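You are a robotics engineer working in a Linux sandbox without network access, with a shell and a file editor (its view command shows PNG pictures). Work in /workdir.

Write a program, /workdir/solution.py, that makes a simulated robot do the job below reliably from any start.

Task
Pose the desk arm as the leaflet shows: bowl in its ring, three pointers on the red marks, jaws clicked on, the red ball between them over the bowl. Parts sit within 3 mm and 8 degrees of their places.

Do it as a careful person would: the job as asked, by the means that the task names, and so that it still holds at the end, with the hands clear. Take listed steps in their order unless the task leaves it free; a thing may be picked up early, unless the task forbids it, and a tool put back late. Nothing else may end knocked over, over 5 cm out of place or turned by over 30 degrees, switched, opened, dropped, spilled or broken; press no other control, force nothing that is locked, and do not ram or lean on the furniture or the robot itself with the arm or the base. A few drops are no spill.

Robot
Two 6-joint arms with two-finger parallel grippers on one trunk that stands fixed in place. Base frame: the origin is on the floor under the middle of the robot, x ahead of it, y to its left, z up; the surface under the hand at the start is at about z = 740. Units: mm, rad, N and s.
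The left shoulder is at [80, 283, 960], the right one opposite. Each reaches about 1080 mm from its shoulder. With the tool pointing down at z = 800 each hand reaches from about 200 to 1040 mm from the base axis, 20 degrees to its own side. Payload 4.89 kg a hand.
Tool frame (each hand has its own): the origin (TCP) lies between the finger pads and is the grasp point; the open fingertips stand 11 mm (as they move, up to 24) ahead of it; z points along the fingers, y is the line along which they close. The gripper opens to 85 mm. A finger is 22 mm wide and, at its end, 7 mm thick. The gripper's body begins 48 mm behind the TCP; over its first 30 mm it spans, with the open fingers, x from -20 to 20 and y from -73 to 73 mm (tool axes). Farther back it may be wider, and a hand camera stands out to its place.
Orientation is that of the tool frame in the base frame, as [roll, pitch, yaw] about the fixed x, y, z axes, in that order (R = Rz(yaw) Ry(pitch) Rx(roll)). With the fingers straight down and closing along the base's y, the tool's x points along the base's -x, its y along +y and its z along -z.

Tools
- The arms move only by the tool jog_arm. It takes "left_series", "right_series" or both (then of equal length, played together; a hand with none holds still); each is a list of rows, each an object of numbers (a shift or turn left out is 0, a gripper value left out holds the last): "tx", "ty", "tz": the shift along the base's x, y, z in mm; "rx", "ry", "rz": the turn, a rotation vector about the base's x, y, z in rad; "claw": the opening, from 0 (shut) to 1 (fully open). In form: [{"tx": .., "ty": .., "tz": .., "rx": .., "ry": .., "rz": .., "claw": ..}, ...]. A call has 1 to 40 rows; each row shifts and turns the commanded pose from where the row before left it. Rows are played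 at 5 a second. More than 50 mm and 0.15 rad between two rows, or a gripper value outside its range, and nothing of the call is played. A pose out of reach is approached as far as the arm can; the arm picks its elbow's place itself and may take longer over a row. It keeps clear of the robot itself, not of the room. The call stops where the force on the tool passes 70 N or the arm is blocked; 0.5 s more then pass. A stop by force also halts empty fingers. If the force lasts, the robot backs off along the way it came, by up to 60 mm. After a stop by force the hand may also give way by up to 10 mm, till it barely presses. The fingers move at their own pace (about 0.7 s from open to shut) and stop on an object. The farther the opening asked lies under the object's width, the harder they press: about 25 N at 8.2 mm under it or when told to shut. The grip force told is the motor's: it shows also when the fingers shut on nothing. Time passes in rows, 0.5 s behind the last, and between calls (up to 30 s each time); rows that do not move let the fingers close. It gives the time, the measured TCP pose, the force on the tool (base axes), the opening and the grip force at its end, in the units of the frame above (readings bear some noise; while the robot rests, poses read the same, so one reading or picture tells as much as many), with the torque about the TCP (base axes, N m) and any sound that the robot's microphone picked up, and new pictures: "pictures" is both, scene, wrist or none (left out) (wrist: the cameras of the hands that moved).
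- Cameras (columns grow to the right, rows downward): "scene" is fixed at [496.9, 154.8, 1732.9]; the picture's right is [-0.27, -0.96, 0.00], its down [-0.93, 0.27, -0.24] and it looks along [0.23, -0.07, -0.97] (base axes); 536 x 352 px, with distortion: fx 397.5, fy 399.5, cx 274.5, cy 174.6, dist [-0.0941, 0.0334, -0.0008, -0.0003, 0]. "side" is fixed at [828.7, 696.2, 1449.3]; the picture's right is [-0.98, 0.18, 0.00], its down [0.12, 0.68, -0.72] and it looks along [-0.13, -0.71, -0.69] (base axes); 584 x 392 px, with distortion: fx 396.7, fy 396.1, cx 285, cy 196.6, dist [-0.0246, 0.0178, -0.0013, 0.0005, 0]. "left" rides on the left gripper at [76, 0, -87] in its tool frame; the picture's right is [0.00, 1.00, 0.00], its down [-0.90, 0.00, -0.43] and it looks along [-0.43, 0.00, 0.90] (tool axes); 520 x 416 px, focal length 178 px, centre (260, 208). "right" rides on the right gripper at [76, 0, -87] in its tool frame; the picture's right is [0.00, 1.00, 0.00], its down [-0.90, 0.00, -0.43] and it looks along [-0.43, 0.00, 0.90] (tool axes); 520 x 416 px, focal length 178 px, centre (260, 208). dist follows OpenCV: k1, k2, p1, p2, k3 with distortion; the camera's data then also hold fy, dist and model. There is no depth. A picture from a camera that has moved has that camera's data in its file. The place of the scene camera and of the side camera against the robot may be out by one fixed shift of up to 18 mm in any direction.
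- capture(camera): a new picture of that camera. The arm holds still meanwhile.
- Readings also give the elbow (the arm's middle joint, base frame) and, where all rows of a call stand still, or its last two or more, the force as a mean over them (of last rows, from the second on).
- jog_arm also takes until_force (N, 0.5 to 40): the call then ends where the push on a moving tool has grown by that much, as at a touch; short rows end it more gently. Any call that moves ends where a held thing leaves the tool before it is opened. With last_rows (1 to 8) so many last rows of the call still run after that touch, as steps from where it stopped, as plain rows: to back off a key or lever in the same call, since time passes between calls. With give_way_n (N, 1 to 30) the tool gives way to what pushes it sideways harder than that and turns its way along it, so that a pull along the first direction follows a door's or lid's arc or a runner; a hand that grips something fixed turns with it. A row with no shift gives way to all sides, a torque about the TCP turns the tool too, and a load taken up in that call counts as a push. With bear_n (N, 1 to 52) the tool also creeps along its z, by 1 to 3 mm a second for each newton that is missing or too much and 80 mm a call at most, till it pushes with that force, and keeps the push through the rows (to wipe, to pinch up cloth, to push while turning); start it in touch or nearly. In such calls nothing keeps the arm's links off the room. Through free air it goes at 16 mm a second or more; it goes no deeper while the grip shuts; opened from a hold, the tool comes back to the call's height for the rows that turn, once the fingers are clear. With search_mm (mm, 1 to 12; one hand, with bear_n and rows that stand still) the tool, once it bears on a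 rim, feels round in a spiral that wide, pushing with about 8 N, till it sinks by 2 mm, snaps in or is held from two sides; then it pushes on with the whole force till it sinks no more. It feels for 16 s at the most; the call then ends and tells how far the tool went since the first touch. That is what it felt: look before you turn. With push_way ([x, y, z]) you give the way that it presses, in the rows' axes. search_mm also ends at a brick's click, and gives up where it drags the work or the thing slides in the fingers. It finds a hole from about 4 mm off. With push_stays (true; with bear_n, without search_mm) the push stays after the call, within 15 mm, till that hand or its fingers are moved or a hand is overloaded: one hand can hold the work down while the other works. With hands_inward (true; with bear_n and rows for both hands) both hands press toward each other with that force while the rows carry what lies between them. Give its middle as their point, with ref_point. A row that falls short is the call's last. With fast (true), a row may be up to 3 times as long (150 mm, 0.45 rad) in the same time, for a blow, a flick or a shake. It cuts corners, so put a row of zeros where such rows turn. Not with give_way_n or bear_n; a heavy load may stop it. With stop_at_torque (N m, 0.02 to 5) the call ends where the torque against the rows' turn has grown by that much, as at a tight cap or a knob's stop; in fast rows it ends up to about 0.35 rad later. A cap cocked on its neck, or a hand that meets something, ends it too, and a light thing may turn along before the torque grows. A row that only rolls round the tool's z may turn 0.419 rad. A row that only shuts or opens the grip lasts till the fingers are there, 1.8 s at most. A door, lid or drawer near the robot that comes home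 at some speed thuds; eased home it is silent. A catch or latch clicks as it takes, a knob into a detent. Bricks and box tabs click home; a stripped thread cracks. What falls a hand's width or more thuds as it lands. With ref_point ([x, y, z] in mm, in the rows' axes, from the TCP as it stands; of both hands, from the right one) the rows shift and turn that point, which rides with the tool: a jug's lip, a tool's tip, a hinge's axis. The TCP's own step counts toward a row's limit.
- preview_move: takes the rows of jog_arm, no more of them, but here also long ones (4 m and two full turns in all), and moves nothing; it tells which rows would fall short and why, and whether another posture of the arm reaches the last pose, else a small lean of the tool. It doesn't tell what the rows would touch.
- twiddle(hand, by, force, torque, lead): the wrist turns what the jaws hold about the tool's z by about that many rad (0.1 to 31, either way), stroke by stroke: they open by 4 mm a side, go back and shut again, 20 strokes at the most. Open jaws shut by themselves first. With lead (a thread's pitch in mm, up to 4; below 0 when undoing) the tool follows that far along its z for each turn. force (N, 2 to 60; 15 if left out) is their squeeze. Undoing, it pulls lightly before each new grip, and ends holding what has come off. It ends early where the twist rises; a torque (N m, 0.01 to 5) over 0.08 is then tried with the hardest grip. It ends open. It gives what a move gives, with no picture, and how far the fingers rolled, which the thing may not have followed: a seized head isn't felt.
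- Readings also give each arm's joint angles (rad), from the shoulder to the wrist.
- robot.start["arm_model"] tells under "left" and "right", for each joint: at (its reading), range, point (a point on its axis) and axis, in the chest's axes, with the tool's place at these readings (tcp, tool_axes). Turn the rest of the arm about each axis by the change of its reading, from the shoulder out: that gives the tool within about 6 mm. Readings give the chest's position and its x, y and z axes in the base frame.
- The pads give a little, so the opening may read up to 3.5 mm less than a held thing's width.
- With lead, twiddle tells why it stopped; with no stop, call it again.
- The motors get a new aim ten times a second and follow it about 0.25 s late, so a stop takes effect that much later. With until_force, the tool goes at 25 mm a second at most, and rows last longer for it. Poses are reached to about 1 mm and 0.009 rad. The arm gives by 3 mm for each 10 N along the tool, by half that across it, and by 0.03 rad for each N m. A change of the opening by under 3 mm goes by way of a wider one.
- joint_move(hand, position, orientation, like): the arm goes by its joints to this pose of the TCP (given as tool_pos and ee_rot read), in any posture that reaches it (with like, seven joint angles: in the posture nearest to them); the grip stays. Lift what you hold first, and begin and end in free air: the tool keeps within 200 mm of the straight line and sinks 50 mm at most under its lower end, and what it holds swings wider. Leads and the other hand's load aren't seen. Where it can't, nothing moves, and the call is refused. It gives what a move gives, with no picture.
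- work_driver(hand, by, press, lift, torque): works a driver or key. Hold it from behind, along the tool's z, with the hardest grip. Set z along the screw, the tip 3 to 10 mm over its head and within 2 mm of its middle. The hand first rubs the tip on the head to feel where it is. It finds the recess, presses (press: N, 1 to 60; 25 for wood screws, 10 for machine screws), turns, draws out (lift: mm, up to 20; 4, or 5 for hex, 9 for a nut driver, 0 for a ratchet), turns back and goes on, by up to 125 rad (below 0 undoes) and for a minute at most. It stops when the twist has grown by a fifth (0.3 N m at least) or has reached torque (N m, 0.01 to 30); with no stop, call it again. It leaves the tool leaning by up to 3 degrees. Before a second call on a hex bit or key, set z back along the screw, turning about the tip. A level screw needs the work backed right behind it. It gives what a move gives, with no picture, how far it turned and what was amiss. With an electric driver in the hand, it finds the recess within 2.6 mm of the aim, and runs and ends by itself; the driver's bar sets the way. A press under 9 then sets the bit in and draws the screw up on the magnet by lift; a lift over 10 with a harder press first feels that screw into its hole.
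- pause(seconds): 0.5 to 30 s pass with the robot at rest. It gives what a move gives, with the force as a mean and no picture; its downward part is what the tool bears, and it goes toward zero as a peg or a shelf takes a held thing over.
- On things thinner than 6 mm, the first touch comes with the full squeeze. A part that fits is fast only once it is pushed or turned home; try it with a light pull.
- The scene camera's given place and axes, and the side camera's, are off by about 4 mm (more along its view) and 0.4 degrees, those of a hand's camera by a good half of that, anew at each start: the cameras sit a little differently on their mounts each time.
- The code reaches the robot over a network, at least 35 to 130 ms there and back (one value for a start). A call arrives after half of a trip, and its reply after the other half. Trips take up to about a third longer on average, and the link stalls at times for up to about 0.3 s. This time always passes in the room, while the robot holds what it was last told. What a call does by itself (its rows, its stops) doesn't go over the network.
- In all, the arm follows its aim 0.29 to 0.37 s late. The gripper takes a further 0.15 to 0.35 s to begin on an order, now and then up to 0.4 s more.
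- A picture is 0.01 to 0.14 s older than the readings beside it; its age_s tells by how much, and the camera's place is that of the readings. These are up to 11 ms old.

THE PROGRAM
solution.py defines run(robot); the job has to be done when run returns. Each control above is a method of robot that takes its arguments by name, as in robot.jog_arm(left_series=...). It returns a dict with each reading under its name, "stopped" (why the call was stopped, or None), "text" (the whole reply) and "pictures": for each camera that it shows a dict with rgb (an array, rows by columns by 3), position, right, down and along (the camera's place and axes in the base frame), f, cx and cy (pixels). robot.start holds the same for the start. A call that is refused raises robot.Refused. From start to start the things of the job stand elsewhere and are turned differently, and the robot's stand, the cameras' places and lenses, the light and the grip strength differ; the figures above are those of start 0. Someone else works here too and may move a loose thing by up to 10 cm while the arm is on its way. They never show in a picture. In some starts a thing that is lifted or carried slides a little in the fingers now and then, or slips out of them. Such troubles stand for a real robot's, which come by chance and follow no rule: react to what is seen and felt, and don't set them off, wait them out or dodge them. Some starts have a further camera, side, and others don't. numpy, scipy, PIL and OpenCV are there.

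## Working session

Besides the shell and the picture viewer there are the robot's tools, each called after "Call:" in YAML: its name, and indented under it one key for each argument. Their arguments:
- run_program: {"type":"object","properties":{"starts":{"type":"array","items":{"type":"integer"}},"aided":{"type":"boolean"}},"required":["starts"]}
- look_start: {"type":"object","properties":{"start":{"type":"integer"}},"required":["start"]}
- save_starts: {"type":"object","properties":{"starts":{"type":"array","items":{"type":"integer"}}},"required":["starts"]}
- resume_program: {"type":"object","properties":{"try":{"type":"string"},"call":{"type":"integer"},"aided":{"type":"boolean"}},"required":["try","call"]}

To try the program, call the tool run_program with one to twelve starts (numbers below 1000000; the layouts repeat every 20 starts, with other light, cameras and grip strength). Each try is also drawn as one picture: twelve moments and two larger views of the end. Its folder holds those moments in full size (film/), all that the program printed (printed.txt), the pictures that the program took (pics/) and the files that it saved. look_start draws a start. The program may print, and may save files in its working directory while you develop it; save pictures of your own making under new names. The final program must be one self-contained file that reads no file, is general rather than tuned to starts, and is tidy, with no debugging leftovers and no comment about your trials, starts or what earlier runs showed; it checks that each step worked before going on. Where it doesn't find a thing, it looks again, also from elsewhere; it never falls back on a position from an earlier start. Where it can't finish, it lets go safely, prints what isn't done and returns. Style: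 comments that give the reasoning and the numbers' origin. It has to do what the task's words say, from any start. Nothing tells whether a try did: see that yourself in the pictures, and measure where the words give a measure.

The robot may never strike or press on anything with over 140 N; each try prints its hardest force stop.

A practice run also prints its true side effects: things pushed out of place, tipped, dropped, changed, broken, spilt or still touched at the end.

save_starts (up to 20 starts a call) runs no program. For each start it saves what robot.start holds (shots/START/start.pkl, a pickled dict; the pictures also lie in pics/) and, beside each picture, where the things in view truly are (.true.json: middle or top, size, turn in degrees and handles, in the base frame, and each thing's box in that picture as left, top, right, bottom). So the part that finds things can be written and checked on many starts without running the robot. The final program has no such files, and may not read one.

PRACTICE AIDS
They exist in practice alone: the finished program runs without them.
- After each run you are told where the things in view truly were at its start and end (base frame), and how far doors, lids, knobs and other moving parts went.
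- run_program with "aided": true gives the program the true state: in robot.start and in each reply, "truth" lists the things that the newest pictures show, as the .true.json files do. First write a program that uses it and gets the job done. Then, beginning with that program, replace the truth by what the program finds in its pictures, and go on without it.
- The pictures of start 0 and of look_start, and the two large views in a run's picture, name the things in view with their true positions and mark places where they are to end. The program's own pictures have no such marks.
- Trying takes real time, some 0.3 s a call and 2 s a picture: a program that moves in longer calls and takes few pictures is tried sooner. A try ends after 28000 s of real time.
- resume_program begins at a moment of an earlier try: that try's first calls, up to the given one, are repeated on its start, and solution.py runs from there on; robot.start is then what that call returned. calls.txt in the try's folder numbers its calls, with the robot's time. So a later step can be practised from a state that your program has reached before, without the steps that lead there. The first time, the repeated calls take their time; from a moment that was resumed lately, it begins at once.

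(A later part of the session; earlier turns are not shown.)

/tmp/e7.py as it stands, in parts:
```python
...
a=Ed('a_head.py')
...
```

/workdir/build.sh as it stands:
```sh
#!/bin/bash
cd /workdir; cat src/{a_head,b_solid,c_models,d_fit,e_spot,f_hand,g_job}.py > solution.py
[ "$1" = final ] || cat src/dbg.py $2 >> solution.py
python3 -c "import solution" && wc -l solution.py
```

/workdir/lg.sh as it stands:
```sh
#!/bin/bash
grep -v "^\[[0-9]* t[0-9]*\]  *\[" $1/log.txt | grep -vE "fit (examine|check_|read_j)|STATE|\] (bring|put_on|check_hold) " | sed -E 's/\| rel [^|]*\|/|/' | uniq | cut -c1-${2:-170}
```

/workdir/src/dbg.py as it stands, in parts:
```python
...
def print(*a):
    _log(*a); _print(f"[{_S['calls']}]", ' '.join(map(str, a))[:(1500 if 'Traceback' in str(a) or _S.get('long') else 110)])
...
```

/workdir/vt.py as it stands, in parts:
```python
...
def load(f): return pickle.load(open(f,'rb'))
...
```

View /workdir/runs/042_start304/film.png

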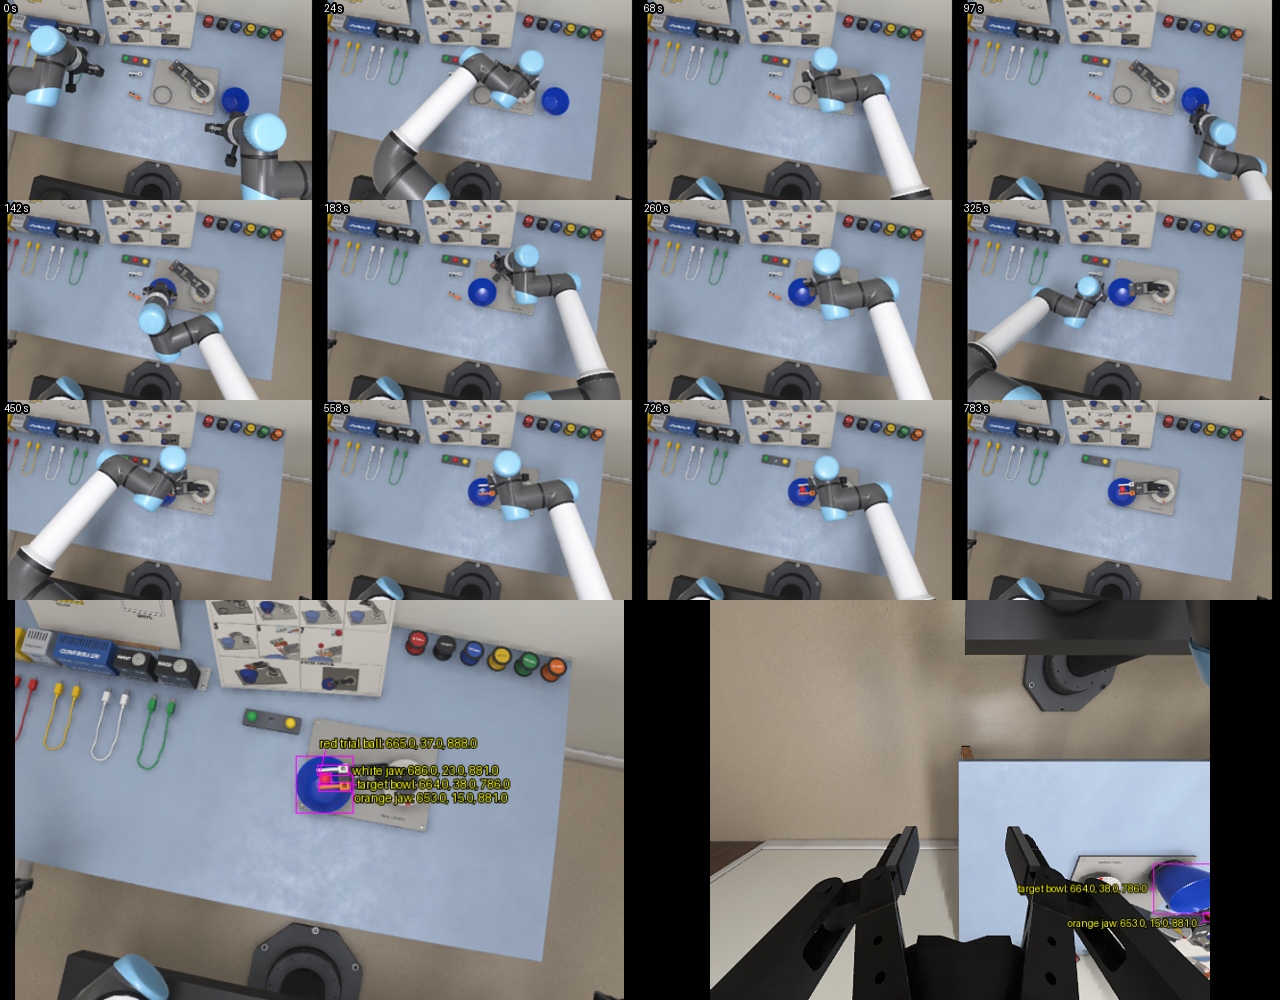

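```bash
cd /workdir; ./lg.sh runs/042_start304 200 | tail -70; cat src/dbg.py | head -120
```

```text
[6 t9]   fit board_guesses [0] [-1.91 -0.5  -0.05] 0.98 
[22 t36]   fit calibrate [1, 2, 3, 4, 5] [ -0.28  -1.67  -1.34   0.16  -0.12   0.09  -3.93  -0.83  -0.22  -0.02 -30.02   0.25   0.58] 0.93 [-30.0, -0.0, 0.0]
[22 t36] calibrate True left [ 714.17 -155.33  739.78] rpy [ 0.   0.  -0.1]
[40 t72]   fit calibrate [6, 7, 8, 9, 10] [ -1.17  -2.75   5.09   0.18  -0.12  -0.22   1.36   0.74   0.96   0.18 -30.04   0.12   0.52] 0.92 [-30.0, -0.0, 0.0]
[40 t72] calibrate True right [ 715.53 -154.59  740.74] rpy [0.  0.  0.1]
[49 t88] examine bowl True [ 686.77 -306.59  740.02] rpy [ 0.4 -0.4 80. ] | true [687.0, -308.0, 778.0] 62.0 0
[49 t88] bowl_placed False 
[59 t106] pick bowl  [ -0.61 -43.31  83.65] rpy [-179.9  -15.1  -90.3] op 3.2
[78 t132] lower  [0.46 0.14 0.23] F [-0.3  0.2  3.1]
[80 t136] move_bowl  
[86 t147] examine bowl True [664.52  38.81 747.9 ] rpy [ 0.1  0.3 -0.3] | true [664.0, 38.0, 786.0] 64.0 0
[86 t147] bowl_placed True 
[92 t157] arm_posed False 
[111 t190] lead  right [-29.55  44.68  -0.74] F [  1.   -3.4 -17.8] M [ 0.46 -0.26  0.07]
[119 t202] lead  right [-30.01  44.12  42.9 ] F [-5.2 -5.2 -9.2] M [ 0.84 -0.32 -0.34]
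[131 t218] lead  right [14.75 45.09 44.84] F [-2.9  4.4 -9.8] M [ 0.92  0.14 -0.13]
[133 t224] pose_arm  
[139 t232] arm_posed False 
[151 t253] lead  right [14.83 45.86 44.75] F [0.5 1.5 0.3] M [-0.22  0.27  0.02]
[155 t256] lead  right [14.95 44.78 45.16] F [ 0.3 -1.5  0.1] M [ 0.22 -0.3  -0.13]
[157 t260] pose_arm  
[163 t269] arm_posed True 
[180 t306] examine orange jaw True [626.96 151.59 738.91] rpy [-0.8 -0.5 76.4] | true [634.0, 174.0, 748.0] 106.0 0
[180 t306] seated orange jaw False 
[192 t328] pick orange jaw  [-2.03  0.46 26.29] rpy [-179.8    0.1   -0.1] op 17.6
[213 t357]     jog_arm None ['heard: snap']
[213 t357] lower  [-0.4   0.02 -1.51] F [-2.2  0.  -0.2]
[227 t380] examine orange jaw True [654.25  -8.81 871.75] rpy [  0.1   1.6 104.3] | true [650.0, 15.0, 879.0] 135.0 1
[227 t380] seated orange jaw True 
[236 t398] examine white jaw True [747.6  167.94 739.4 ] rpy [-0.7 -0.5 96.4] | true [744.0, 190.0, 748.0] 126.0 0
[236 t398] seated white jaw False 
[248 t420] pick white jaw  [-1.31 -0.91 27.88] rpy [-179.7    0.1    0. ] op 18.2
[267 t446]     jog_arm None ['heard: snap']
[267 t446] lower  [-0.58  0.75 -0.43] F [-0.4  1.2 -1. ]
[281 t470] examine white jaw True [691.11   1.79 869.69] rpy [ -0.4   1.3 105.6] | true [684.0, 23.0, 878.0] 136.0 2
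[281 t470] seated white jaw True 
[281 t470] arm_posed False 
[300 t504] lead  right [15.5  44.09 45.48] F [-1.8 -0.4  0.2] M [ 0.12 -0.31 -0.17]
[318 t535] lead  right [15.31 45.   45.85] F [-4.  -1.6 -3.3] M [ 0.37 -0.94 -0.25]
[320 t539] pose_arm  
[326 t551] arm_posed False 
[335 t566] lead  right [15.12 44.69 45.38] F [-0.5  2.3  1.9] M [-0.37  0.81 -0.01]
[347 t577] lead  right [14.86 45.19 45.2 ] F [-0.2 -3.1 -2.5] M [ 0.   -0.12 -0.15]
[349 t582] pose_arm  
[355 t593] arm_posed True 
[372 t628] examine red ball True [814.82 204.69 757.85] rpy [-0. -0. -0.] | true [815.0, 205.0, 758.0] 90.0 0
[372 t628] seated red ball False 
[384 t647] pick red ball  [ 0.25 -0.44 16.75] rpy [ 179.9    0.1 -180. ] op 26.0
[396 t665] lower  [-0.6   0.63  0.35] F [-0.9 -0.1  0.9]
[410 t689] examine red ball True [664.43  36.8  887.52] rpy [ -0.    0.8 104.5] | true [665.0, 37.0, 888.0] 105.0 5
[410 t689] seated red ball True 
[416 t697] examine bowl True [663.12  37.55 747.51] rpy [-0.1  0.6 -0.3] | true [664.0, 38.0, 786.0] 64.0 0
[416 t697] bowl_placed True 
[416 t697] arm_posed False 
[434 t729] lead  right [14.88 44.93 45.43] F [-1.8 -0.7  0.5] M [-0.06  0.1  -0.22]
[438 t733] lead  right [14.95 45.05 45.23] F [-1.4 -0.2 -0.4] M [ 0.36 -1.01 -0.1 ]
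[440 t737] pose_arm  
[446 t748] arm_posed True 
[460 t777] examine red ball True [664.7   36.68 887.86] rpy [ -0.    0.6 104.6] | true [665.0, 37.0, 888.0] 103.0 6
[460 t777] seated red ball True 
[460 t777] arm_posed True 
[462 t783] real 718 cpu 96 pics 108


# ================= development only
import pickle, sys, time, traceback
np.set_printoptions(precision=2, suppress=True, linewidth=200)
_S = dict(n=0, truth={}, t0=time.time(), calls=0, job=None, f=None)
def _p(P): return f"{P[:3,3]} rpy {Rotation.from_matrix(P[:3,:3]).as_euler('xyz',True).round(1)}"
def _log(*a):
    if _S['f'] is None: _S['f'] = open('log.txt', 'w')
    _S['f'].write(f"[{_S['calls']} t{_S['job'].link.readings.get('time',0):.0f}] " + ' '.join(map(str, a)) + '\n'); _S['f'].flush()
_print = print
def print(*a):
    _log(*a); _print(f"[{_S['calls']}]", ' '.join(map(str, a))[:(1500 if 'Traceback' in str(a) or _S.get('long') else 110)])
_call = Link.call
def _c(self, control, **k):
    r = _call(self, control, **k); _S['calls'] += 1
    for t in r.get('truth') or []: _S['truth'][t['name']] = t
    h = [l for l in r['text'].splitlines() if 'heard' in l or (control == 'jog_arm' and 'out of reach' in l)]
    if r['stopped'] or h: _log('   ', control, r['stopped'], h)
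    return r
Link.call = _c
def _look(self):
    pic = self.link.call("capture", camera=self.side)["pictures"][self.side]
    v = View(pic, self.pose, self.opening, self.mount); v.n = _S['n']; _S['n'] += 1
    pickle.dump(dict({k: pic[k] for k in ('rgb','position','right','down','along','f','cx','cy')}, p=self.pose[:3,3], R=self.pose[:3,:3], opening=self.opening, side=self.side, mount=self.mount.copy(),
        board=self.board, joints=_S['job'].joints.copy(), truth=dict(_S['truth']), state=_state(_S['job'])), open(f'v{v.n:03d}.pkl', 'wb'))
    return v
Hand.look = _look
_TH = 'bowl', 'orange', 'white', 'ball'
def _state(j):
    nm = lambda t: next((k for k in _TH if getattr(j, k) is t), None)
    return dict(hands={h.side: (h.board, h.mount.copy()) for h in (j.left, j.right)}, hand=j.hand.side, joints=j.joints.copy(), poses={k: getattr(j, k).pose for k in _TH},
        riders=[nm(t) for t in j.riders], held=nm(j.held), in_hand=j.in_hand, trail=list(j.trail), mb=j.measured_by and j.measured_by.side, swung=j.swung_aside)
def _restore(j, s):
    for h in (j.left, j.right): h.board = s['hands'][h.side][0]; h.mount[:] = s['hands'][h.side][1]
    j.hand = getattr(j, s['hand']); j.joints = s['joints']; j.riders = {getattr(j, k) for k in s['riders']}; j.held = s['held'] and getattr(j, s['held'])
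    for k in _TH: getattr(j, k).pose = s['poses'][k]
    j.in_hand, j.trail, j.measured_by, j.swung_aside = s['in_hand'], s['trail'], s['mb'] and getattr(j, s['mb']), s['swung']
def _save(j, why):
    pickle.dump(_state(j), open(f"s{_S['calls']}.pkl", 'wb')); _log('STATE', why)
_fit = fit
def _tj(): return [_S['truth'].get(x, {}).get('now') for x in ('arm turntable', 'upper arm link', 'forearm link')]
def fit(views, scene, guess, *a, **k):
    n, q = _fit(views, scene, guess, *a, **k); f = sys._getframe(1)
    while f.f_code.co_name in ('<genexpr>', 'best_fit', 'g', 'fit_thing', 'refine', 'fit_links', '<listcomp>'): f = f.f_back
    who = f.f_code.co_name
    _log('  fit', who, [v.n for v in views], n, f'{q:.2f}', _tj() if _S['truth'] and who in ('read_joints', 'calibrate') else '')
    return n, q
def _wrap(cls, name, show=None, save=False):
    f = getattr(cls, name)
    def g(self, *a, **k):
        if save: _save(self, name + ' ' + ' '.join(x.name for x in a if isinstance(x, Thing)))
        r = f(self, *a, **k)
        _log(name, *[x.name for x in a if isinstance(x, Thing)], r if isinstance(r, (bool, np.bool_, float)) else '', show(self, *a) if show else '')
        return r
    setattr(cls, name, g)
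def _tr(t):
    o = next((v for k, v in _S['truth'].items() if k.replace('trial ', '').replace('target ', '') == t.name), None)
    return '' if o is None else f" | true {o.get('centre')} {o.get('yaw')} {o.get('tilt')}"
def _rel(j, t): return ('' if t.pose is None else _p(t.pose) + ' | rel ' + _p(inverse(j.place(t)) @ t.pose)) + _tr(t)
_wrap(Bench, 'calibrate', lambda j, *a: j.hand.side + ' ' + ('' if j.board is None else _p(j.board)))
_wrap(Bench, 'examine', lambda j, t, *a: _rel(j, t))
_wrap(Handling, 'pick', lambda j, *a: f"{_p(j.in_hand)} op {j.hand.opening}" if j.held else 'NONE')
_wrap(Handling, 'check_hold', lambda j: f"{_p(j.in_hand)} op {j.hand.opening}", True)
_wrap(Handling, 'lower', lambda j, p, *a: f"{j.hand.pose[:3,3]-j.holding_at(p)[:3,3]} F {j.hand.reading('force')}")
_wrap(Handling, 'bring', None, True)
_wrap(Handling, 'set_aside')
_wrap(Job, 'lead', lambda j, *a: f"{j.hand.side} {j.joints} F {j.hand.reading('force')} M {j.hand.reading('moment')}")
for _n in ('arm_posed', 'seated', 'bowl_placed'): _wrap(Job, _n, None, True)
for _n in ('put_on', 'pose_arm', 'move_bowl'): _wrap(Job, _n, None, True)
_slide = Hand.slide
def _sl(self, way, **k):
    r = _slide(self, way, **k); f = sys._getframe(1)
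    if f.f_code.co_name == 'lower' and f.f_locals['guided'] > 0:
        F = forearm(_S['job'].board, _S['job'].joints)[:3, :3].T
        _log('      ', F @ (self.pose[:3, 3] - f.f_locals['aim'][:3, 3]), F @ self.reading('force'))
    return r
Hand.slide = _sl
_init = Bench.__init__
def _i(self, robot): _S['job'] = self; _init(self, robot)
Bench.__init__ = _i
_main = run
def run(robot):
    try: _main(robot)
    except Exception: print(traceback.format_exc())
    print('real', round(time.time() - _S['t0']), 'cpu', round(time.process_time()), 'pics', _S['n'])

def _resume(path, step, hook=None, last=9):
    steps0 = Job.steps
    def steps(job):
        job.link.call('pause', seconds=0.5); _restore(job, pickle.load(open('/workdir/runs/' + path, 'rb')))
        if hook:
            try: hook(job)
            except Trouble as t:
                print('Trouble (hook):', t); job.let_go()
        return steps0(job)[step:last]
    Job.steps = steps
def _drop(job, *poses, at=0.6):
    """Carry through the poses and open the fingers part way, as a slip would."""
    hand = job.hand; rows = hand.rows([job.holding_at(p) for p in poses], 25); k = int(at * len(rows)); w = hand.opening
    rows[k]['claw'] = (w + 8) / 85
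    hand.play(rows[:k + 4]); hand.grip(0)
    raise Trouble('dropped at ' + _p(inverse(job.board) @ hand.pose))
def _dropper(at):
    def hook(job):
        job.carry = lambda *poses: (job.__dict__.pop('carry'), _drop(job, *poses, at=at))
        job.bring(shift(z=22) @ job.place(job.held), [[STATION]])
    return hook
def _tipper(xy, yaw):
    def hook(job):
        P = turn(Z, yaw) @ job.bowl.rests[1]; c = apply(P, (0, 0, 38)); p = apply(job.board, (*xy, 0)); b, job.bowl.pose = job.bowl.pose, None
        P = shift(p[0] - c[0], p[1] - c[1], 740 + job.floor(p) + 6) @ P; job.bowl.pose = b
        rim = job.bowl_holds(P)[0].grip
        hold = job.pick(job.bowl, [Hold(rim @ turn(Y, s / 2) @ shift(z=-abs(s) / 15), 4.5, P @ turn(Z, s)) for s in (0, 30, -30, 60, -60, 90, -90)])
        if not hold: raise Trouble('no hold to tip')
        job.carry(shift(z=110) @ job.bowl.pose, shift(z=130) @ hold.goal, hold.goal); job.release(24); _print('TIPPED')
        job.bowl.pose = job.place(job.bowl)
    return hook
```

```bash
cd /workdir; cat src/{a_head,b_solid,c_models,d_fit,e_spot,f_hand,g_job}.py > /tmp/clean.py; python3 - <<'E'
import ast,re,collections
s=open('/tmp/clean.py').read(); t=ast.parse(s)
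defs=set(); uses=collections.Counter()
for n in ast.walk(t):
    if isinstance(n,(ast.FunctionDef,ast.ClassDef)): defs.add(n.name)
    elif isinstance(n,ast.Name):
        if isinstance(n.ctx,ast.Store): defs.add(n.id)
        else: uses[n.id]+=1
    elif isinstance(n,ast.Attribute):
        if isinstance(n.ctx,ast.Store): defs.add(n.attr)
        else: uses[n.attr]+=1
    elif isinstance(n,ast.arg): defs.add(n.arg)
    elif isinstance(n,ast.alias): defs.add((n.asname or n.name).split('.')[0])
print(sorted(d for d in defs if not uses[d]))
print(max(map(len,s.splitlines())), len(s.splitlines()))
# unused locals per function
for f in ast.walk(t):
    if isinstance(f,ast.FunctionDef):
        st={n.id for n in ast.walk(f) if isinstance(n,ast.Name) and isinstance(n.ctx,ast.Store)}|{a.arg for a in f.args.args}
        ld={n.id for n in ast.walk(f) if isinstance(n,ast.Name) and isinstance(n.ctx,ast.Load)}
        if st-ld-{'_'}: print(f.name, st-ld-{'_'})
E
```

```text
['_']
120 1353
```

Call:
run_program:
  starts: [312,313,314,315,316,317,318,319,334,336,339,332]
  aided: true

```text
start 312: the program ran to its end; ended at 699 s after 440 calls; force stops 0; side effects: none; picture: runs/043_start312/film.png
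truly, at the start (base frame, mm): target bowl middle [694.0, -457.0, 778.0], turned 85.0 degrees; red trial ball middle [865.0, 155.0, 758.0], turned 90.0 degrees; orange jaw middle [587.0, 41.0, 748.0], turned 107.0 degrees; white jaw middle [794.0, 131.0, 748.0], turned 124.0 degrees; green bus lead middle [753.0, 450.0, 743.0]; green bus plug middle [854.0, 424.0, 747.0], turned -90.0 degrees; green trial ball middle [865.0, 205.0, 758.0], turned 90.0 degrees; green bus plug middle [854.0, 476.0, 747.0], turned -90.0 degrees; arm turntable middle [764.0, -205.0, 794.0], turned to -30.0 degrees (shut -60.0, open 75.0); yellow trial ball middle [865.0, 105.0, 758.0], turned 90.0 degrees; white bus lead middle [753.0, 580.0, 743.0]; white bus plug middle [854.0, 554.0, 747.0], turned -90.0 degrees; upper arm link middle [801.0, -141.0, 810.0], turned to -0.0 degrees (shut -5.0, open 100.0); white bus plug middle [854.0, 606.0, 747.0], turned -90.0 degrees; forearm link middle [842.0, -71.0, 809.0], turned to 0.0 degrees (shut -20.0, open 90.0); leaflet middle [1076.0, 112.0, 873.0], turned -88.0 degrees
truly, at the end (base frame, mm): target bowl middle [714.0, -13.0, 786.0], turned 89.0 degrees; red trial ball middle [714.0, -13.0, 889.0], turned 106.0 degrees; orange jaw middle [702.0, -36.0, 881.0], turned 135.0 degrees; white jaw middle [736.0, -28.0, 881.0], turned 135.0 degrees
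truly, parts that move: arm turntable turns from -60 (shut) to 75 (open) degrees: -30 at the start, -30.4 to 15.7 on the way, 14.8 at the end; upper arm link turns from -5 (shut) to 100 (open) degrees: -0 at the start, -0.1 to 46.1 on the way, 45.3 at the end; forearm link turns from -20 (shut) to 90 (open) degrees: 0 at the start, -1.5 to 46 on the way, 45.7 at the end
[440] real 726 cpu 73 pics 98

start 313: the program ran to its end; ended at 670 s after 396 calls; force stops 0; side effects: none; picture: runs/043_start313/film.png
truly, at the start (base frame, mm): target bowl middle [644.0, -291.0, 778.0], turned -140.0 degrees; red trial ball middle [815.0, 255.0, 758.0], turned 90.0 degrees; orange jaw middle [540.0, 183.0, 748.0], turned 113.0 degrees; white jaw middle [677.0, 226.0, 748.0], turned 151.0 degrees; arm turntable middle [714.0, -104.0, 794.0], turned to -30.0 degrees (shut -60.0, open 75.0); upper arm link middle [751.0, -41.0, 810.0], turned to -0.0 degrees (shut -5.0, open 100.0); forearm link middle [792.0, 29.0, 809.0], turned to 0.0 degrees (shut -20.0, open 90.0); green trial ball middle [815.0, 305.0, 758.0], turned 90.0 degrees; yellow trial ball middle [815.0, 205.0, 758.0], turned 90.0 degrees
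truly, at the end (base frame, mm): target bowl middle [665.0, 88.0, 786.0], turned -141.0 degrees; red trial ball middle [664.0, 87.0, 889.0], turned 103.0 degrees; orange jaw middle [652.0, 64.0, 881.0], turned 134.0 degrees; white jaw middle [685.0, 73.0, 881.0], turned 135.0 degrees
truly, parts that move: arm turntable turns from -60 (shut) to 75 (open) degrees: -30 at the start, -30.2 to 16.3 on the way, 15 at the end; upper arm link turns from -5 (shut) to 100 (open) degrees: -0 at the start, -0 to 45.5 on the way, 45.3 at the end; forearm link turns from -20 (shut) to 90 (open) degrees: 0 at the start, -1 to 45.8 on the way, 45.8 at the end
[396] real 689 cpu 69 pics 89

start 314: the program ran to its end; ended at 598 s after 359 calls; force stops 0; side effects: none; picture: runs/043_start314/film.png
truly, at the start (base frame, mm): target bowl middle [733.0, -291.0, 778.0], turned -9.0 degrees; red trial ball middle [715.0, 205.0, 758.0], turned 90.0 degrees; orange jaw middle [447.0, 129.0, 748.0], turned 104.0 degrees; white jaw middle [584.0, 174.0, 748.0], turned 120.0 degrees; arm turntable middle [614.0, -155.0, 794.0], turned to -30.0 degrees (shut -60.0, open 75.0); upper arm link middle [651.0, -91.0, 810.0], turned to -0.0 degrees (shut -5.0, open 100.0); green trial ball middle [715.0, 255.0, 758.0], turned 90.0 degrees; forearm link middle [692.0, -21.0, 809.0], turned to 0.0 degrees (shut -20.0, open 90.0); yellow trial ball middle [715.0, 155.0, 758.0], turned 90.0 degrees; green bus plug middle [704.0, 474.0, 747.0], turned -90.0 degrees; green bus lead middle [603.0, 500.0, 743.0]; leaflet middle [905.0, 154.0, 873.0], turned -83.0 degrees; green bus plug middle [704.0, 526.0, 747.0], turned -90.0 degrees
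truly, at the end (base frame, mm): target bowl middle [564.0, 37.0, 786.0], turned -10.0 degrees; red trial ball middle [565.0, 37.0, 889.0], turned 106.0 degrees; orange jaw middle [552.0, 14.0, 881.0], turned 134.0 degrees; white jaw middle [586.0, 22.0, 881.0], turned 135.0 degrees; green bus lead middle [603.0, 500.0, 743.0]; white bus lead middle [603.0, 630.0, 743.0]
truly, parts that move: arm turntable turns from -60 (shut) to 75 (open) degrees: -30 at the start, -30.1 to 15.5 on the way, 14.8 at the end; upper arm link turns from -5 (shut) to 100 (open) degrees: -0 at the start, -0.1 to 45.5 on the way, 45.4 at the end; forearm link turns from -20 (shut) to 90 (open) degrees: 0 at the start, -2 to 46.3 on the way, 45.9 at the end
[359] real 601 cpu 64 pics 85

start 315: the program ran to its end; ended at 605 s after 346 calls; force stops 0; side effects: none; picture: runs/043_start315/film.png
truly, at the start (base frame, mm): target bowl middle [743.0, -293.0, 778.0], turned -30.0 degrees; red trial ball middle [865.0, 305.0, 758.0], turned 90.0 degrees; orange jaw middle [671.0, 283.0, 748.0], turned 120.0 degrees; white jaw middle [768.0, 295.0, 748.0], turned 135.0 degrees; arm turntable middle [764.0, -55.0, 794.0], turned to -30.0 degrees (shut -60.0, open 75.0); upper arm link middle [801.0, 9.0, 810.0], turned to -0.0 degrees (shut -5.0, open 100.0); green trial ball middle [865.0, 355.0, 758.0], turned 90.0 degrees; yellow trial ball middle [865.0, 255.0, 758.0], turned 90.0 degrees; green bus lead middle [753.0, 600.0, 743.0]; forearm link middle [842.0, 79.0, 809.0], turned to 0.0 degrees (shut -20.0, open 90.0)
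truly, at the end (base frame, mm): target bowl middle [714.0, 138.0, 786.0], turned -31.0 degrees; red trial ball middle [714.0, 137.0, 890.0], turned 105.0 degrees; orange jaw middle [701.0, 114.0, 883.0], turned 135.0 degrees; white jaw middle [735.0, 122.0, 883.0], turned 135.0 degrees
truly, parts that move: arm turntable turns from -60 (shut) to 75 (open) degrees: -30 at the start, -30.4 to 15.4 on the way, 15.1 at the end; upper arm link turns from -5 (shut) to 100 (open) degrees: -0 at the start, -0 to 45.3 on the way, 45.3 at the end; forearm link turns from -20 (shut) to 90 (open) degrees: 0 at the start, -1.5 to 45.5 on the way, 45 at the end
[346] real 599 cpu 62 pics 75

start 316: the program ran to its end; ended at 657 s after 373 calls; force stops 0; side effects: none; picture: runs/043_start316/film.png
truly, at the start (base frame, mm): target bowl middle [590.0, -205.0, 778.0], turned 80.0 degrees; red trial ball middle [815.0, 305.0, 758.0], turned 90.0 degrees; orange jaw middle [536.0, 218.0, 748.0], turned 90.0 degrees; white jaw middle [729.0, 271.0, 748.0], turned 132.0 degrees; arm turntable middle [714.0, -54.0, 794.0], turned to -30.0 degrees (shut -60.0, open 75.0); upper arm link middle [751.0, 9.0, 810.0], turned to -0.0 degrees (shut -5.0, open 100.0); green bus lead middle [703.0, 601.0, 743.0]; green trial ball middle [815.0, 355.0, 758.0], turned 90.0 degrees; green bus plug middle [804.0, 574.0, 747.0], turned -90.0 degrees; green bus plug middle [804.0, 626.0, 747.0], turned -90.0 degrees; forearm link middle [792.0, 79.0, 809.0], turned to 0.0 degrees (shut -20.0, open 90.0); yellow trial ball middle [815.0, 255.0, 758.0], turned 90.0 degrees; white bus lead middle [703.0, 731.0, 743.0]; white bus plug middle [804.0, 704.0, 747.0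], turned -90.0 degrees; white bus plug middle [804.0, 756.0, 747.0], turned -90.0 degrees; leaflet middle [1003.0, 238.0, 873.0], turned -87.0 degrees
truly, at the end (base frame, mm): target bowl middle [665.0, 138.0, 786.0], turned 83.0 degrees; red trial ball middle [663.0, 137.0, 890.0], turned 105.0 degrees; orange jaw middle [651.0, 115.0, 882.0], turned 135.0 degrees; white jaw middle [685.0, 123.0, 882.0], turned 135.0 degrees
truly, parts that move: arm turntable turns from -60 (shut) to 75 (open) degrees: -30 at the start, -30.4 to 15.3 on the way, 15 at the end; upper arm link turns from -5 (shut) to 100 (open) degrees: -0 at the start, -0.1 to 46.2 on the way, 45.1 at the end; forearm link turns from -20 (shut) to 90 (open) degrees: 0 at the start, -1.6 to 47.4 on the way, 44.9 at the end
[373] real 692 cpu 92 pics 88

start 317: the program ran to its end; ended at 653 s after 400 calls; force stops 0; side effects: none; picture: runs/043_start317/film.png
truly, at the start (base frame, mm): target bowl middle [833.0, -326.0, 778.0], turned -110.0 degrees; red trial ball middle [915.0, 205.0, 758.0], turned 90.0 degrees; orange jaw middle [773.0, 174.0, 748.0], turned 100.0 degrees; white jaw middle [831.0, 186.0, 748.0], turned 109.0 degrees; arm turntable middle [814.0, -155.0, 794.0], turned to -30.0 degrees (shut -60.0, open 75.0); upper arm link middle [851.0, -91.0, 810.0], turned to -0.0 degrees (shut -5.0, open 100.0); forearm link middle [892.0, -21.0, 809.0], turned to 0.0 degrees (shut -20.0, open 90.0); green trial ball middle [915.0, 255.0, 758.0], turned 90.0 degrees; yellow trial ball middle [915.0, 155.0, 758.0], turned 90.0 degrees; green bus lead middle [803.0, 500.0, 743.0]
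truly, at the end (base frame, mm): target bowl middle [765.0, 38.0, 786.0], turned -112.0 degrees; red trial ball middle [763.0, 37.0, 888.0], turned 105.0 degrees; orange jaw middle [751.0, 14.0, 881.0], turned 135.0 degrees; white jaw middle [785.0, 23.0, 881.0], turned 135.0 degrees
truly, parts that move: arm turntable turns from -60 (shut) to 75 (open) degrees: -30 at the start, -30.2 to 15.7 on the way, 15.3 at the end; upper arm link turns from -5 (shut) to 100 (open) degrees: -0 at the start, -0 to 46.1 on the way, 44.9 at the end; forearm link turns from -20 (shut) to 90 (open) degrees: 0 at the start, -2.3 to 45.5 on the way, 45.3 at the end
[400] real 662 cpu 67 pics 85

start 318: the program ran to its end; ended at 699 s after 426 calls; force stops 0; side effects: none; picture: runs/043_start318/film.png
truly, at the start (base frame, mm): target bowl middle [635.0, -312.0, 778.0], turned 85.0 degrees; red trial ball middle [815.0, 205.0, 758.0], turned 90.0 degrees; orange jaw middle [645.0, 185.0, 748.0], turned 142.0 degrees; white jaw middle [736.0, 177.0, 748.0], turned 131.0 degrees; arm turntable middle [714.0, -155.0, 794.0], turned to -30.0 degrees (shut -60.0, open 75.0); upper arm link middle [751.0, -91.0, 810.0], turned to -0.0 degrees (shut -5.0, open 100.0); forearm link middle [792.0, -21.0, 809.0], turned to 0.0 degrees (shut -20.0, open 90.0); green trial ball middle [815.0, 255.0, 758.0], turned 90.0 degrees; yellow trial ball middle [815.0, 155.0, 758.0], turned 90.0 degrees; green bus lead middle [703.0, 500.0, 743.0]; leaflet middle [989.0, 158.0, 873.0], turned -82.0 degrees; green bus plug middle [804.0, 474.0, 747.0], turned -90.0 degrees
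truly, at the end (base frame, mm): target bowl middle [664.0, 38.0, 786.0], turned 88.0 degrees; red trial ball middle [664.0, 37.0, 889.0], turned 105.0 degrees; orange jaw middle [652.0, 14.0, 881.0], turned 135.0 degrees; white jaw middle [685.0, 23.0, 881.0], turned 135.0 degrees
truly, parts that move: arm turntable turns from -60 (shut) to 75 (open) degrees: -30 at the start, -30.4 to 15.7 on the way, 14.9 at the end; upper arm link turns from -5 (shut) to 100 (open) degrees: -0 at the start, -0.1 to 46 on the way, 45.2 at the end; forearm link turns from -20 (shut) to 90 (open) degrees: 0 at the start, -2.3 to 48.2 on the way, 45.5 at the end
[426] real 776 cpu 87 pics 100

start 319: the program ran to its end; ended at 680 s after 405 calls; force stops 0; side effects: none; picture: runs/043_start319/film.png
truly, at the start (base frame, mm): target bowl middle [817.0, -335.0, 778.0], turned 128.0 degrees; red trial ball middle [915.0, 255.0, 758.0], turned 90.0 degrees; orange jaw middle [753.0, 250.0, 748.0], turned 128.0 degrees; white jaw middle [847.0, 221.0, 748.0], turned 130.0 degrees; arm turntable middle [814.0, -105.0, 794.0], turned to -30.0 degrees (shut -60.0, open 75.0); upper arm link middle [851.0, -41.0, 810.0], turned to -0.0 degrees (shut -5.0, open 100.0)
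truly, at the end (base frame, mm): target bowl middle [765.0, 87.0, 786.0], turned 116.0 degrees; red trial ball middle [763.0, 87.0, 888.0], turned 106.0 degrees; orange jaw middle [751.0, 64.0, 881.0], turned 135.0 degrees; white jaw middle [785.0, 73.0, 881.0], turned 135.0 degrees
truly, parts that move: arm turntable turns from -60 (shut) to 75 (open) degrees: -30 at the start, -30.4 to 15.6 on the way, 15.2 at the end; upper arm link turns from -5 (shut) to 100 (open) degrees: -0 at the start, -0 to 47.2 on the way, 44.9 at the end; forearm link turns from -20 (shut) to 90 (open) degrees: 0 at the start, -1.6 to 45.7 on the way, 45.4 at the end
[63] Trouble: the bowl does not sit right in the fingers
[405] real 677 cpu 68 pics 88

start 334: the program ran to its end; ended at 706 s after 411 calls; force stops 0; side effects: none; picture: runs/043_start334/film.png
truly, at the start (base frame, mm): target bowl middle [733.0, -291.0, 778.0], turned -9.0 degrees; red trial ball middle [715.0, 205.0, 758.0], turned 90.0 degrees; orange jaw middle [447.0, 129.0, 748.0], turned 104.0 degrees; white jaw middle [584.0, 174.0, 748.0], turned 120.0 degrees; green trial ball middle [715.0, 255.0, 758.0], turned 90.0 degrees; arm turntable middle [614.0, -155.0, 794.0], turned to -30.0 degrees (shut -60.0, open 75.0); yellow trial ball middle [715.0, 155.0, 758.0], turned 90.0 degrees; upper arm link middle [651.0, -91.0, 810.0], turned to -0.0 degrees (shut -5.0, open 100.0); green bus plug middle [704.0, 474.0, 747.0], turned -90.0 degrees; green bus lead middle [603.0, 500.0, 743.0]; leaflet middle [905.0, 154.0, 873.0], turned -83.0 degrees; forearm link middle [692.0, -21.0, 809.0], turned to 0.0 degrees (shut -20.0, open 90.0); green bus plug middle [704.0, 526.0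, 747.0], turned -90.0 degrees; white bus plug middle [704.0, 604.0, 747.0], turned -90.0 degrees; white bus lead middle [603.0, 630.0, 743.0]
truly, at the end (base frame, mm): target bowl middle [565.0, 37.0, 786.0], turned -12.0 degrees; red trial ball middle [563.0, 37.0, 888.0], turned 105.0 degrees; orange jaw middle [551.0, 15.0, 881.0], turned 135.0 degrees; white jaw middle [585.0, 23.0, 881.0], turned 135.0 degrees; green bus lead middle [603.0, 500.0, 743.0]; white bus lead middle [603.0, 630.0, 743.0]
truly, parts that move: arm turntable turns from -60 (shut) to 75 (open) degrees: -30 at the start, -30.4 to 16.2 on the way, 15 at the end; upper arm link turns from -5 (shut) to 100 (open) degrees: -0 at the start, -0 to 45.6 on the way, 44.8 at the end; forearm link turns from -20 (shut) to 90 (open) degrees: 0 at the start, -2.1 to 45.8 on the way, 45.2 at the end
[411] real 742 cpu 65 pics 88

start 336: the program ran to its end; ended at 671 s after 396 calls; force stops 0; side effects: none; picture: runs/043_start336/film.png
truly, at the start (base frame, mm): target bowl middle [590.0, -205.0, 778.0], turned 80.0 degrees; red trial ball middle [815.0, 305.0, 758.0], turned 90.0 degrees; orange jaw middle [536.0, 218.0, 748.0], turned 90.0 degrees; white jaw middle [729.0, 271.0, 748.0], turned 132.0 degrees; arm turntable middle [714.0, -54.0, 794.0], turned to -30.0 degrees (shut -60.0, open 75.0); upper arm link middle [751.0, 9.0, 810.0], turned to -0.0 degrees (shut -5.0, open 100.0); green trial ball middle [815.0, 355.0, 758.0], turned 90.0 degrees; yellow trial ball middle [815.0, 255.0, 758.0], turned 90.0 degrees; forearm link middle [792.0, 79.0, 809.0], turned to 0.0 degrees (shut -20.0, open 90.0); green bus lead middle [703.0, 601.0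, 743.0]; green bus plug middle [804.0, 574.0, 747.0], turned -90.0 degrees; green bus plug middle [804.0, 626.0, 747.0], turned -90.0 degrees
truly, at the end (base frame, mm): target bowl middle [664.0, 137.0, 786.0], turned 80.0 degrees; red trial ball middle [664.0, 138.0, 889.0], turned 107.0 degrees; orange jaw middle [652.0, 115.0, 881.0], turned 135.0 degrees; white jaw middle [686.0, 123.0, 881.0], turned 135.0 degrees
truly, parts that move: arm turntable turns from -60 (shut) to 75 (open) degrees: -30 at the start, -30.2 to 15.7 on the way, 14.7 at the end; upper arm link turns from -5 (shut) to 100 (open) degrees: -0 at the start, -0 to 46.3 on the way, 44.8 at the end; forearm link turns from -20 (shut) to 90 (open) degrees: 0 at the start, -1.5 to 45.6 on the way, 44.9 at the end
[396] real 685 cpu 65 pics 87

start 339: the program ran to its end; ended at 574 s after 375 calls; force stops 0; side effects: none; picture: runs/043_start339/film.png
truly, at the start (base frame, mm): target bowl middle [817.0, -335.0, 778.0], turned 128.0 degrees; red trial ball middle [915.0, 255.0, 758.0], turned 90.0 degrees; orange jaw middle [753.0, 250.0, 748.0], turned 128.0 degrees; white jaw middle [847.0, 221.0, 748.0], turned 130.0 degrees; arm turntable middle [814.0, -104.0, 794.0], turned to -30.0 degrees (shut -60.0, open 75.0); upper arm link middle [851.0, -41.0, 810.0], turned to -0.0 degrees (shut -5.0, open 100.0)
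truly, at the end (base frame, mm): target bowl middle [764.0, 88.0, 786.0], turned 124.0 degrees; red trial ball middle [765.0, 87.0, 890.0], turned 105.0 degrees; orange jaw middle [753.0, 65.0, 882.0], turned 135.0 degrees; white jaw middle [786.0, 73.0, 882.0], turned 135.0 degrees
truly, parts that move: arm turntable turns from -60 (shut) to 75 (open) degrees: -30 at the start, -30.3 to 15.2 on the way, 14.6 at the end; upper arm link turns from -5 (shut) to 100 (open) degrees: -0 at the start, -0 to 45.3 on the way, 45.2 at the end; forearm link turns from -20 (shut) to 90 (open) degrees: 0 at the start, -1.1 to 45.4 on the way, 45.1 at the end
[375] real 617 cpu 60 pics 74

start 332: the program ran to its end; ended at 629 s after 387 calls; force stops 0; side effects: none; picture: runs/043_start332/film.png
truly, at the start (base frame, mm): target bowl middle [694.0, -457.0, 778.0], turned 85.0 degrees; red trial ball middle [865.0, 155.0, 758.0], turned 90.0 degrees; orange jaw middle [587.0, 41.0, 748.0], turned 107.0 degrees; white jaw middle [794.0, 131.0, 748.0], turned 124.0 degrees; arm turntable middle [764.0, -205.0, 794.0], turned to -30.0 degrees (shut -60.0, open 75.0); upper arm link middle [801.0, -141.0, 810.0], turned to -0.0 degrees (shut -5.0, open 100.0); yellow trial ball middle [865.0, 105.0, 758.0], turned 90.0 degrees; green trial ball middle [865.0, 205.0, 758.0], turned 90.0 degrees; forearm link middle [842.0, -71.0, 809.0], turned to 0.0 degrees (shut -20.0, open 90.0)
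truly, at the end (base frame, mm): target bowl middle [714.0, -13.0, 786.0], turned 86.0 degrees; red trial ball middle [713.0, -13.0, 888.0], turned 105.0 degrees; orange jaw middle [701.0, -35.0, 881.0], turned 135.0 degrees; white jaw middle [735.0, -27.0, 881.0], turned 135.0 degrees
truly, parts that move: arm turntable turns from -60 (shut) to 75 (open) degrees: -30 at the start, -30.3 to 15.5 on the way, 15.1 at the end; upper arm link turns from -5 (shut) to 100 (open) degrees: -0 at the start, -0 to 45.5 on the way, 44.9 at the end; forearm link turns from -20 (shut) to 90 (open) degrees: 0 at the start, -2.3 to 47.2 on the way, 45.5 at the end
[387] real 626 cpu 67 pics 84
```

```bash
cd /workdir; ls runs/043_start317 | grep -v '^[vs][0-9]*.pkl'; python3 - <<'E'
import json,glob
for f in sorted(glob.glob('/workdir/shots/0/pics/*.true.json'))[:1]+sorted(glob.glob('/workdir/start0/pics/*.json'))[:1]:
    print(f); print(json.dumps(json.load(open(f)))[:2500])
E
for d in runs/04[23]_*; do grep "examine bowl True" $d/log.txt | tail -1 | cut -c1-190; done
```

```text
calls.txt
film
film.png
log.txt
pics
printed.txt
solution.py
/workdir/shots/0/pics/000_left.true.json
{"time_s": 0.0, "things": [{"name": "target bowl", "centre": [839.0, -170.0, 778.0], "size": [134.0, 131.0, 77.0], "yaw": 149.0, "tilt": 0, "foot_top_z": [740.0, 817.0], "box": [0, 244, 55, 300]}, {"name": "red trial ball", "centre": [865.0, 305.0, 758.0], "size": [26.0, 26.0, 26.0], "yaw": 90.0, "tilt": 0, "foot_top_z": [744.0, 771.0], "box": [229, 262, 240, 273]}, {"name": "orange jaw", "centre": [722.0, 279.0, 748.0], "size": [64.0, 50.0, 16.0], "yaw": 89.0, "tilt": 0, "foot_top_z": [740.0, 756.0], "box": [202, 201, 235, 223]}, {"name": "white jaw", "centre": [804.0, 280.0, 748.0], "size": [66.0, 44.0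, 16.0], "yaw": 107.0, "tilt": 0, "foot_top_z": [740.0, 756.0], "box": [208, 238, 238, 251]}, {"name": "green trial ball", "centre": [865.0, 355.0, 758.0], "size": [26.0, 26.0, 26.0], "yaw": 90.0, "tilt": 0, "foot_top_z": [744.0, 771.0], "box": [250, 262, 261, 273]}, {"name": "arm turntable", "centre": [764.0, -55.0, 794.0], "moves": "turns", "axis": [0.0, 0.0, 1.0], "pivot": [765.0, -55.0, 773.0], "now": -30.0, "shut_open": [-60.0, 75.0], "box": [15, 221, 78, 261]}, {"name": "yellow trial ball", "centre": [865.0, 255.0, 758.0], "size": [26.0, 26.0, 26.0], "yaw": 90.0, "tilt": 0, "foot_top_z": [744.0, 771.0], "box": [208, 262, 220, 273]}, {"name": "green bus lead", "centre": [753.0, 600.0, 743.0], "corners": [[692.0, 621.0, 742.0], [689.0, 588.0, 742.0], [831.0, 574.0, 747.0], [831.0, 626.0, 747.0]], "top_z": 748.0, "box": [347, 195, 384, 254]}, {"name": "upper arm link", "centre": [801.0, 9.0, 810.0], "moves": "turns", "axis": [0.87, -0.5, 0.0], "pivot": [765.0, -55.0, 810.0], "now": -0.0, "shut_open": [-5.0, 100.0], "box": [27, 236, 117, 280]}, {"name": "green bus plug", "centre": [854.0, 574.0, 747.0], "size": [16.0, 15.0, 51.0], "yaw": -90.0, "tilt": 90, "foot_top_z": [740.0, 755.0]}, {"name": "forearm link", "centre": [842.0, 79.0, 809.0], "moves": "turns", "axis": [-0.87, 0.5, 0.0], "pivot": [815.0, 32.0, 810.0], "now": 0.0, "shut_open": [-20.0, 90.0], "box": [87, 254, 151, 292]}, {"name": "green bus plug", "centre": [854.0, 626.0, 747.0], "size": [16.0, 15.0, 51.0], "yaw": -90.0, "tilt": 90, "foot_top_z": [740.0, 755.0], "box": [360, 252, 372, 270]}, {"name": "leaflet", "centre": [1004.0, 229.0, 873.0], "size": [420.0, 193.0, 265.0], "yaw": -87.0, "tilt": 0, "foot_top_z": [740.0, 1005.0], "box": [84, 273, 292, 416]}]}
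/workdir/start0/pics/000_left.json
{"position": [549.3, 367.2, 1085.8], "right": [0.0001, 1.0, 0.001], "down": [0.9028, -0.0004, 0.4301], "along": [0.4301, 0.0009, -0.9028], "f": 178.5, "cx": 260.0, "cy": 208.0, "age_s": 0.038}
[355 t592] examine bowl True [714.61 137.42 747.42] rpy [-0.2  0.5 -0.2] | rel [ 0.94  0.44 -0.77] rpy [-0.2  0.5 -0.3] | true [714.0, 137.0, 786.0] 148.0 0
[421 t636] examine bowl True [763.62  37.57 748.05] rpy [-0.2  0.3 -1.6] | rel [ 0.04  1.38 -0.18] rpy [-0.2  0.3 -1.6] | true [763.0, 38.0, 786.0] 160.0 0
[336 t556] examine bowl True [762.77 137.7  747.85] rpy [-0.1  0.2 -0.5] | rel [-0.27  0.8  -0.23] rpy [-0.1  0.2 -0.6] | true [763.0, 138.0, 786.0] 92.0 0
[326 t565] examine bowl True [713.78  88.05 747.68] rpy [-0.2  0.4  0.2] | rel [ 0.32  1.05 -0.25] rpy [-0.2  0.4  0.1] | true [714.0, 88.0, 786.0] 21.0 0
[416 t697] examine bowl True [663.12  37.55 747.51] rpy [-0.1  0.6 -0.3] | rel [ 0.14  0.72 -0.27] rpy [-0.1  0.6 -0.2] | true [664.0, 38.0, 786.0] 64.0 0
[331 t561] examine bowl True [613.01 137.72 747.35] rpy [ 0.1  0.7 40. ] | rel [-1.19  0.24 -0.65] rpy [ 0.1  0.7 40.1] | true [613.0, 138.0, 786.0] 82.0 0
[395 t618] examine bowl True [664.64 -12.56 747.07] rpy [-0.1  0.3  0.7] | rel [ 0.4  -0.16 -0.64] rpy [-0.1  0.3  0.6] | true [664.0, -13.0, 786.0] 136.0 0
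[330 t584] examine bowl True [613.86 187.12 747.82] rpy [-0.3  0.  -1.2] | rel [-0.34 -0.19  0.34] rpy [-0.3  0.  -1.1] | true [613.0, 187.0, 786.0] 167.0 0
[343 t523] examine bowl True [762.82 137.51 747.21] rpy [-0.1  0.4  0.5] | rel [-0.14  0.27 -0.6 ] rpy [-0.1  0.4  0.7] | true [764.0, 138.0, 786.0] -84.0 0
[327 t539] examine bowl True [664.77 187.41 747.2 ] rpy [-0.2  0.8 -1.1] | rel [ 0.76  0.68 -0.62] rpy [-0.2  0.8 -0.9] | true [665.0, 188.0, 786.0] -102.0 0
[319 t544] examine bowl True [663.56  87.2  747.49] rpy [-0.3  0.4  0.2] | rel [ 0.31  0.72 -0.27] rpy [-0.3  0.4  0.1] | true [664.0, 88.0, 786.0] 122.0 0
[347 t502] examine bowl True [764.79 -12.83 746.53] rpy [-0.   0.1  1. ] | rel [ 1.35  0.6  -1.3 ] rpy [-0.   0.1  1. ] | true [764.0, -12.0, 786.0] -80.0 0
[432 t682] examine bowl True [713.56 -12.66 747.26] rpy [-0.2  0.2 30. ] | rel [-0.14  0.04  0.17] rpy [-0.2  0.2 29.8] | true [714.0, -13.0, 786.0] 89.0 0
[366 t614] examine bowl True [664.53  87.64 747.63] rpy [-0.3  0.4  0.2] | rel [ 1.19  0.65 -0.56] rpy [-0.3  0.4 -0.1] | true [665.0, 88.0, 786.0] -141.0 0
[351 t583] examine bowl True [564.55  36.31 746.81] rpy [-0.1 -0.1  0.4] | rel [ 0.85 -0.29 -0.55] rpy [-0.1 -0.1  0.4] | true [564.0, 37.0, 786.0] -10.0 0
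[313 t545] examine bowl True [714.08 138.01 746.88] rpy [0.  0.3 0.3] | rel [ 0.2   0.64 -0.9 ] rpy [0.  0.3 0.3] | true [714.0, 138.0, 786.0] -31.0 0
[336 t594] examine bowl True [665.42 138.03 747.6 ] rpy [ 0.  -0.2 -1.5] | rel [ 1.11  0.92 -0.01] rpy [ 0.  -0.2 -1.4] | true [665.0, 138.0, 786.0] 83.0 0
[392 t637] examine bowl True [764.86  37.55 747.28] rpy [ 0.1  0.  -0.3] | rel [ 1.6   0.82 -0.35] rpy [ 0.1  0.  -0.4] | true [765.0, 38.0, 786.0] -112.0 0
[418 t684] examine bowl True [663.48  37.04 747.3 ] rpy [-0.1  0.5 -1.1] | rel [ 0.14  0.65 -0.75] rpy [-0.1  0.5 -1.2] | true [664.0, 38.0, 786.0] 88.0 0
[397 t665] examine bowl True [764.33  87.04 747.48] rpy [-0.1 -0.   1.1] | rel [ 1.35  0.23 -0.21] rpy [-0.1 -0.   1. ] | true [765.0, 87.0, 786.0] 116.0 0
[379 t614] examine bowl True [713.46 -12.41 747.22] rpy [-0.1  0.   0.4] | rel [ 0.37  0.23 -0.07] rpy [-0.1  0.   0.4] | true [714.0, -13.0, 786.0] 86.0 0
[403 t691] examine bowl True [565.18  37.56 747.51] rpy [-0.   0.1  0.9] | rel [ 1.25  0.32 -0.08] rpy [-0.   0.1  0.9] | true [565.0, 37.0, 786.0] -12.0 0
[363 t612] examine bowl True [664.17 137.72 747.78] rpy [-0.3  0.2 -0.8] | rel [ 0.8  -0.16  0.23] rpy [-0.3  0.2 -1. ] | true [664.0, 137.0, 786.0] 80.0 0
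[367 t560] examine bowl True [763.91  88.75 747.28] rpy [-0.1  0.3  1.2] | rel [ 0.48  0.94 -0.21] rpy [-0.1  0.3  1. ] | true [764.0, 88.0, 786.0] 124.0 0
```

```bash
cd /workdir; ./build.sh final; cp solution.py old/final_1.py; grep -nE "open\(|pickle|truth|_log|development" solution.py; md5sum solution.py
```

```text
1353 solution.py
17d6015d502e75327cf3bbce7fabc34e  solution.py
```

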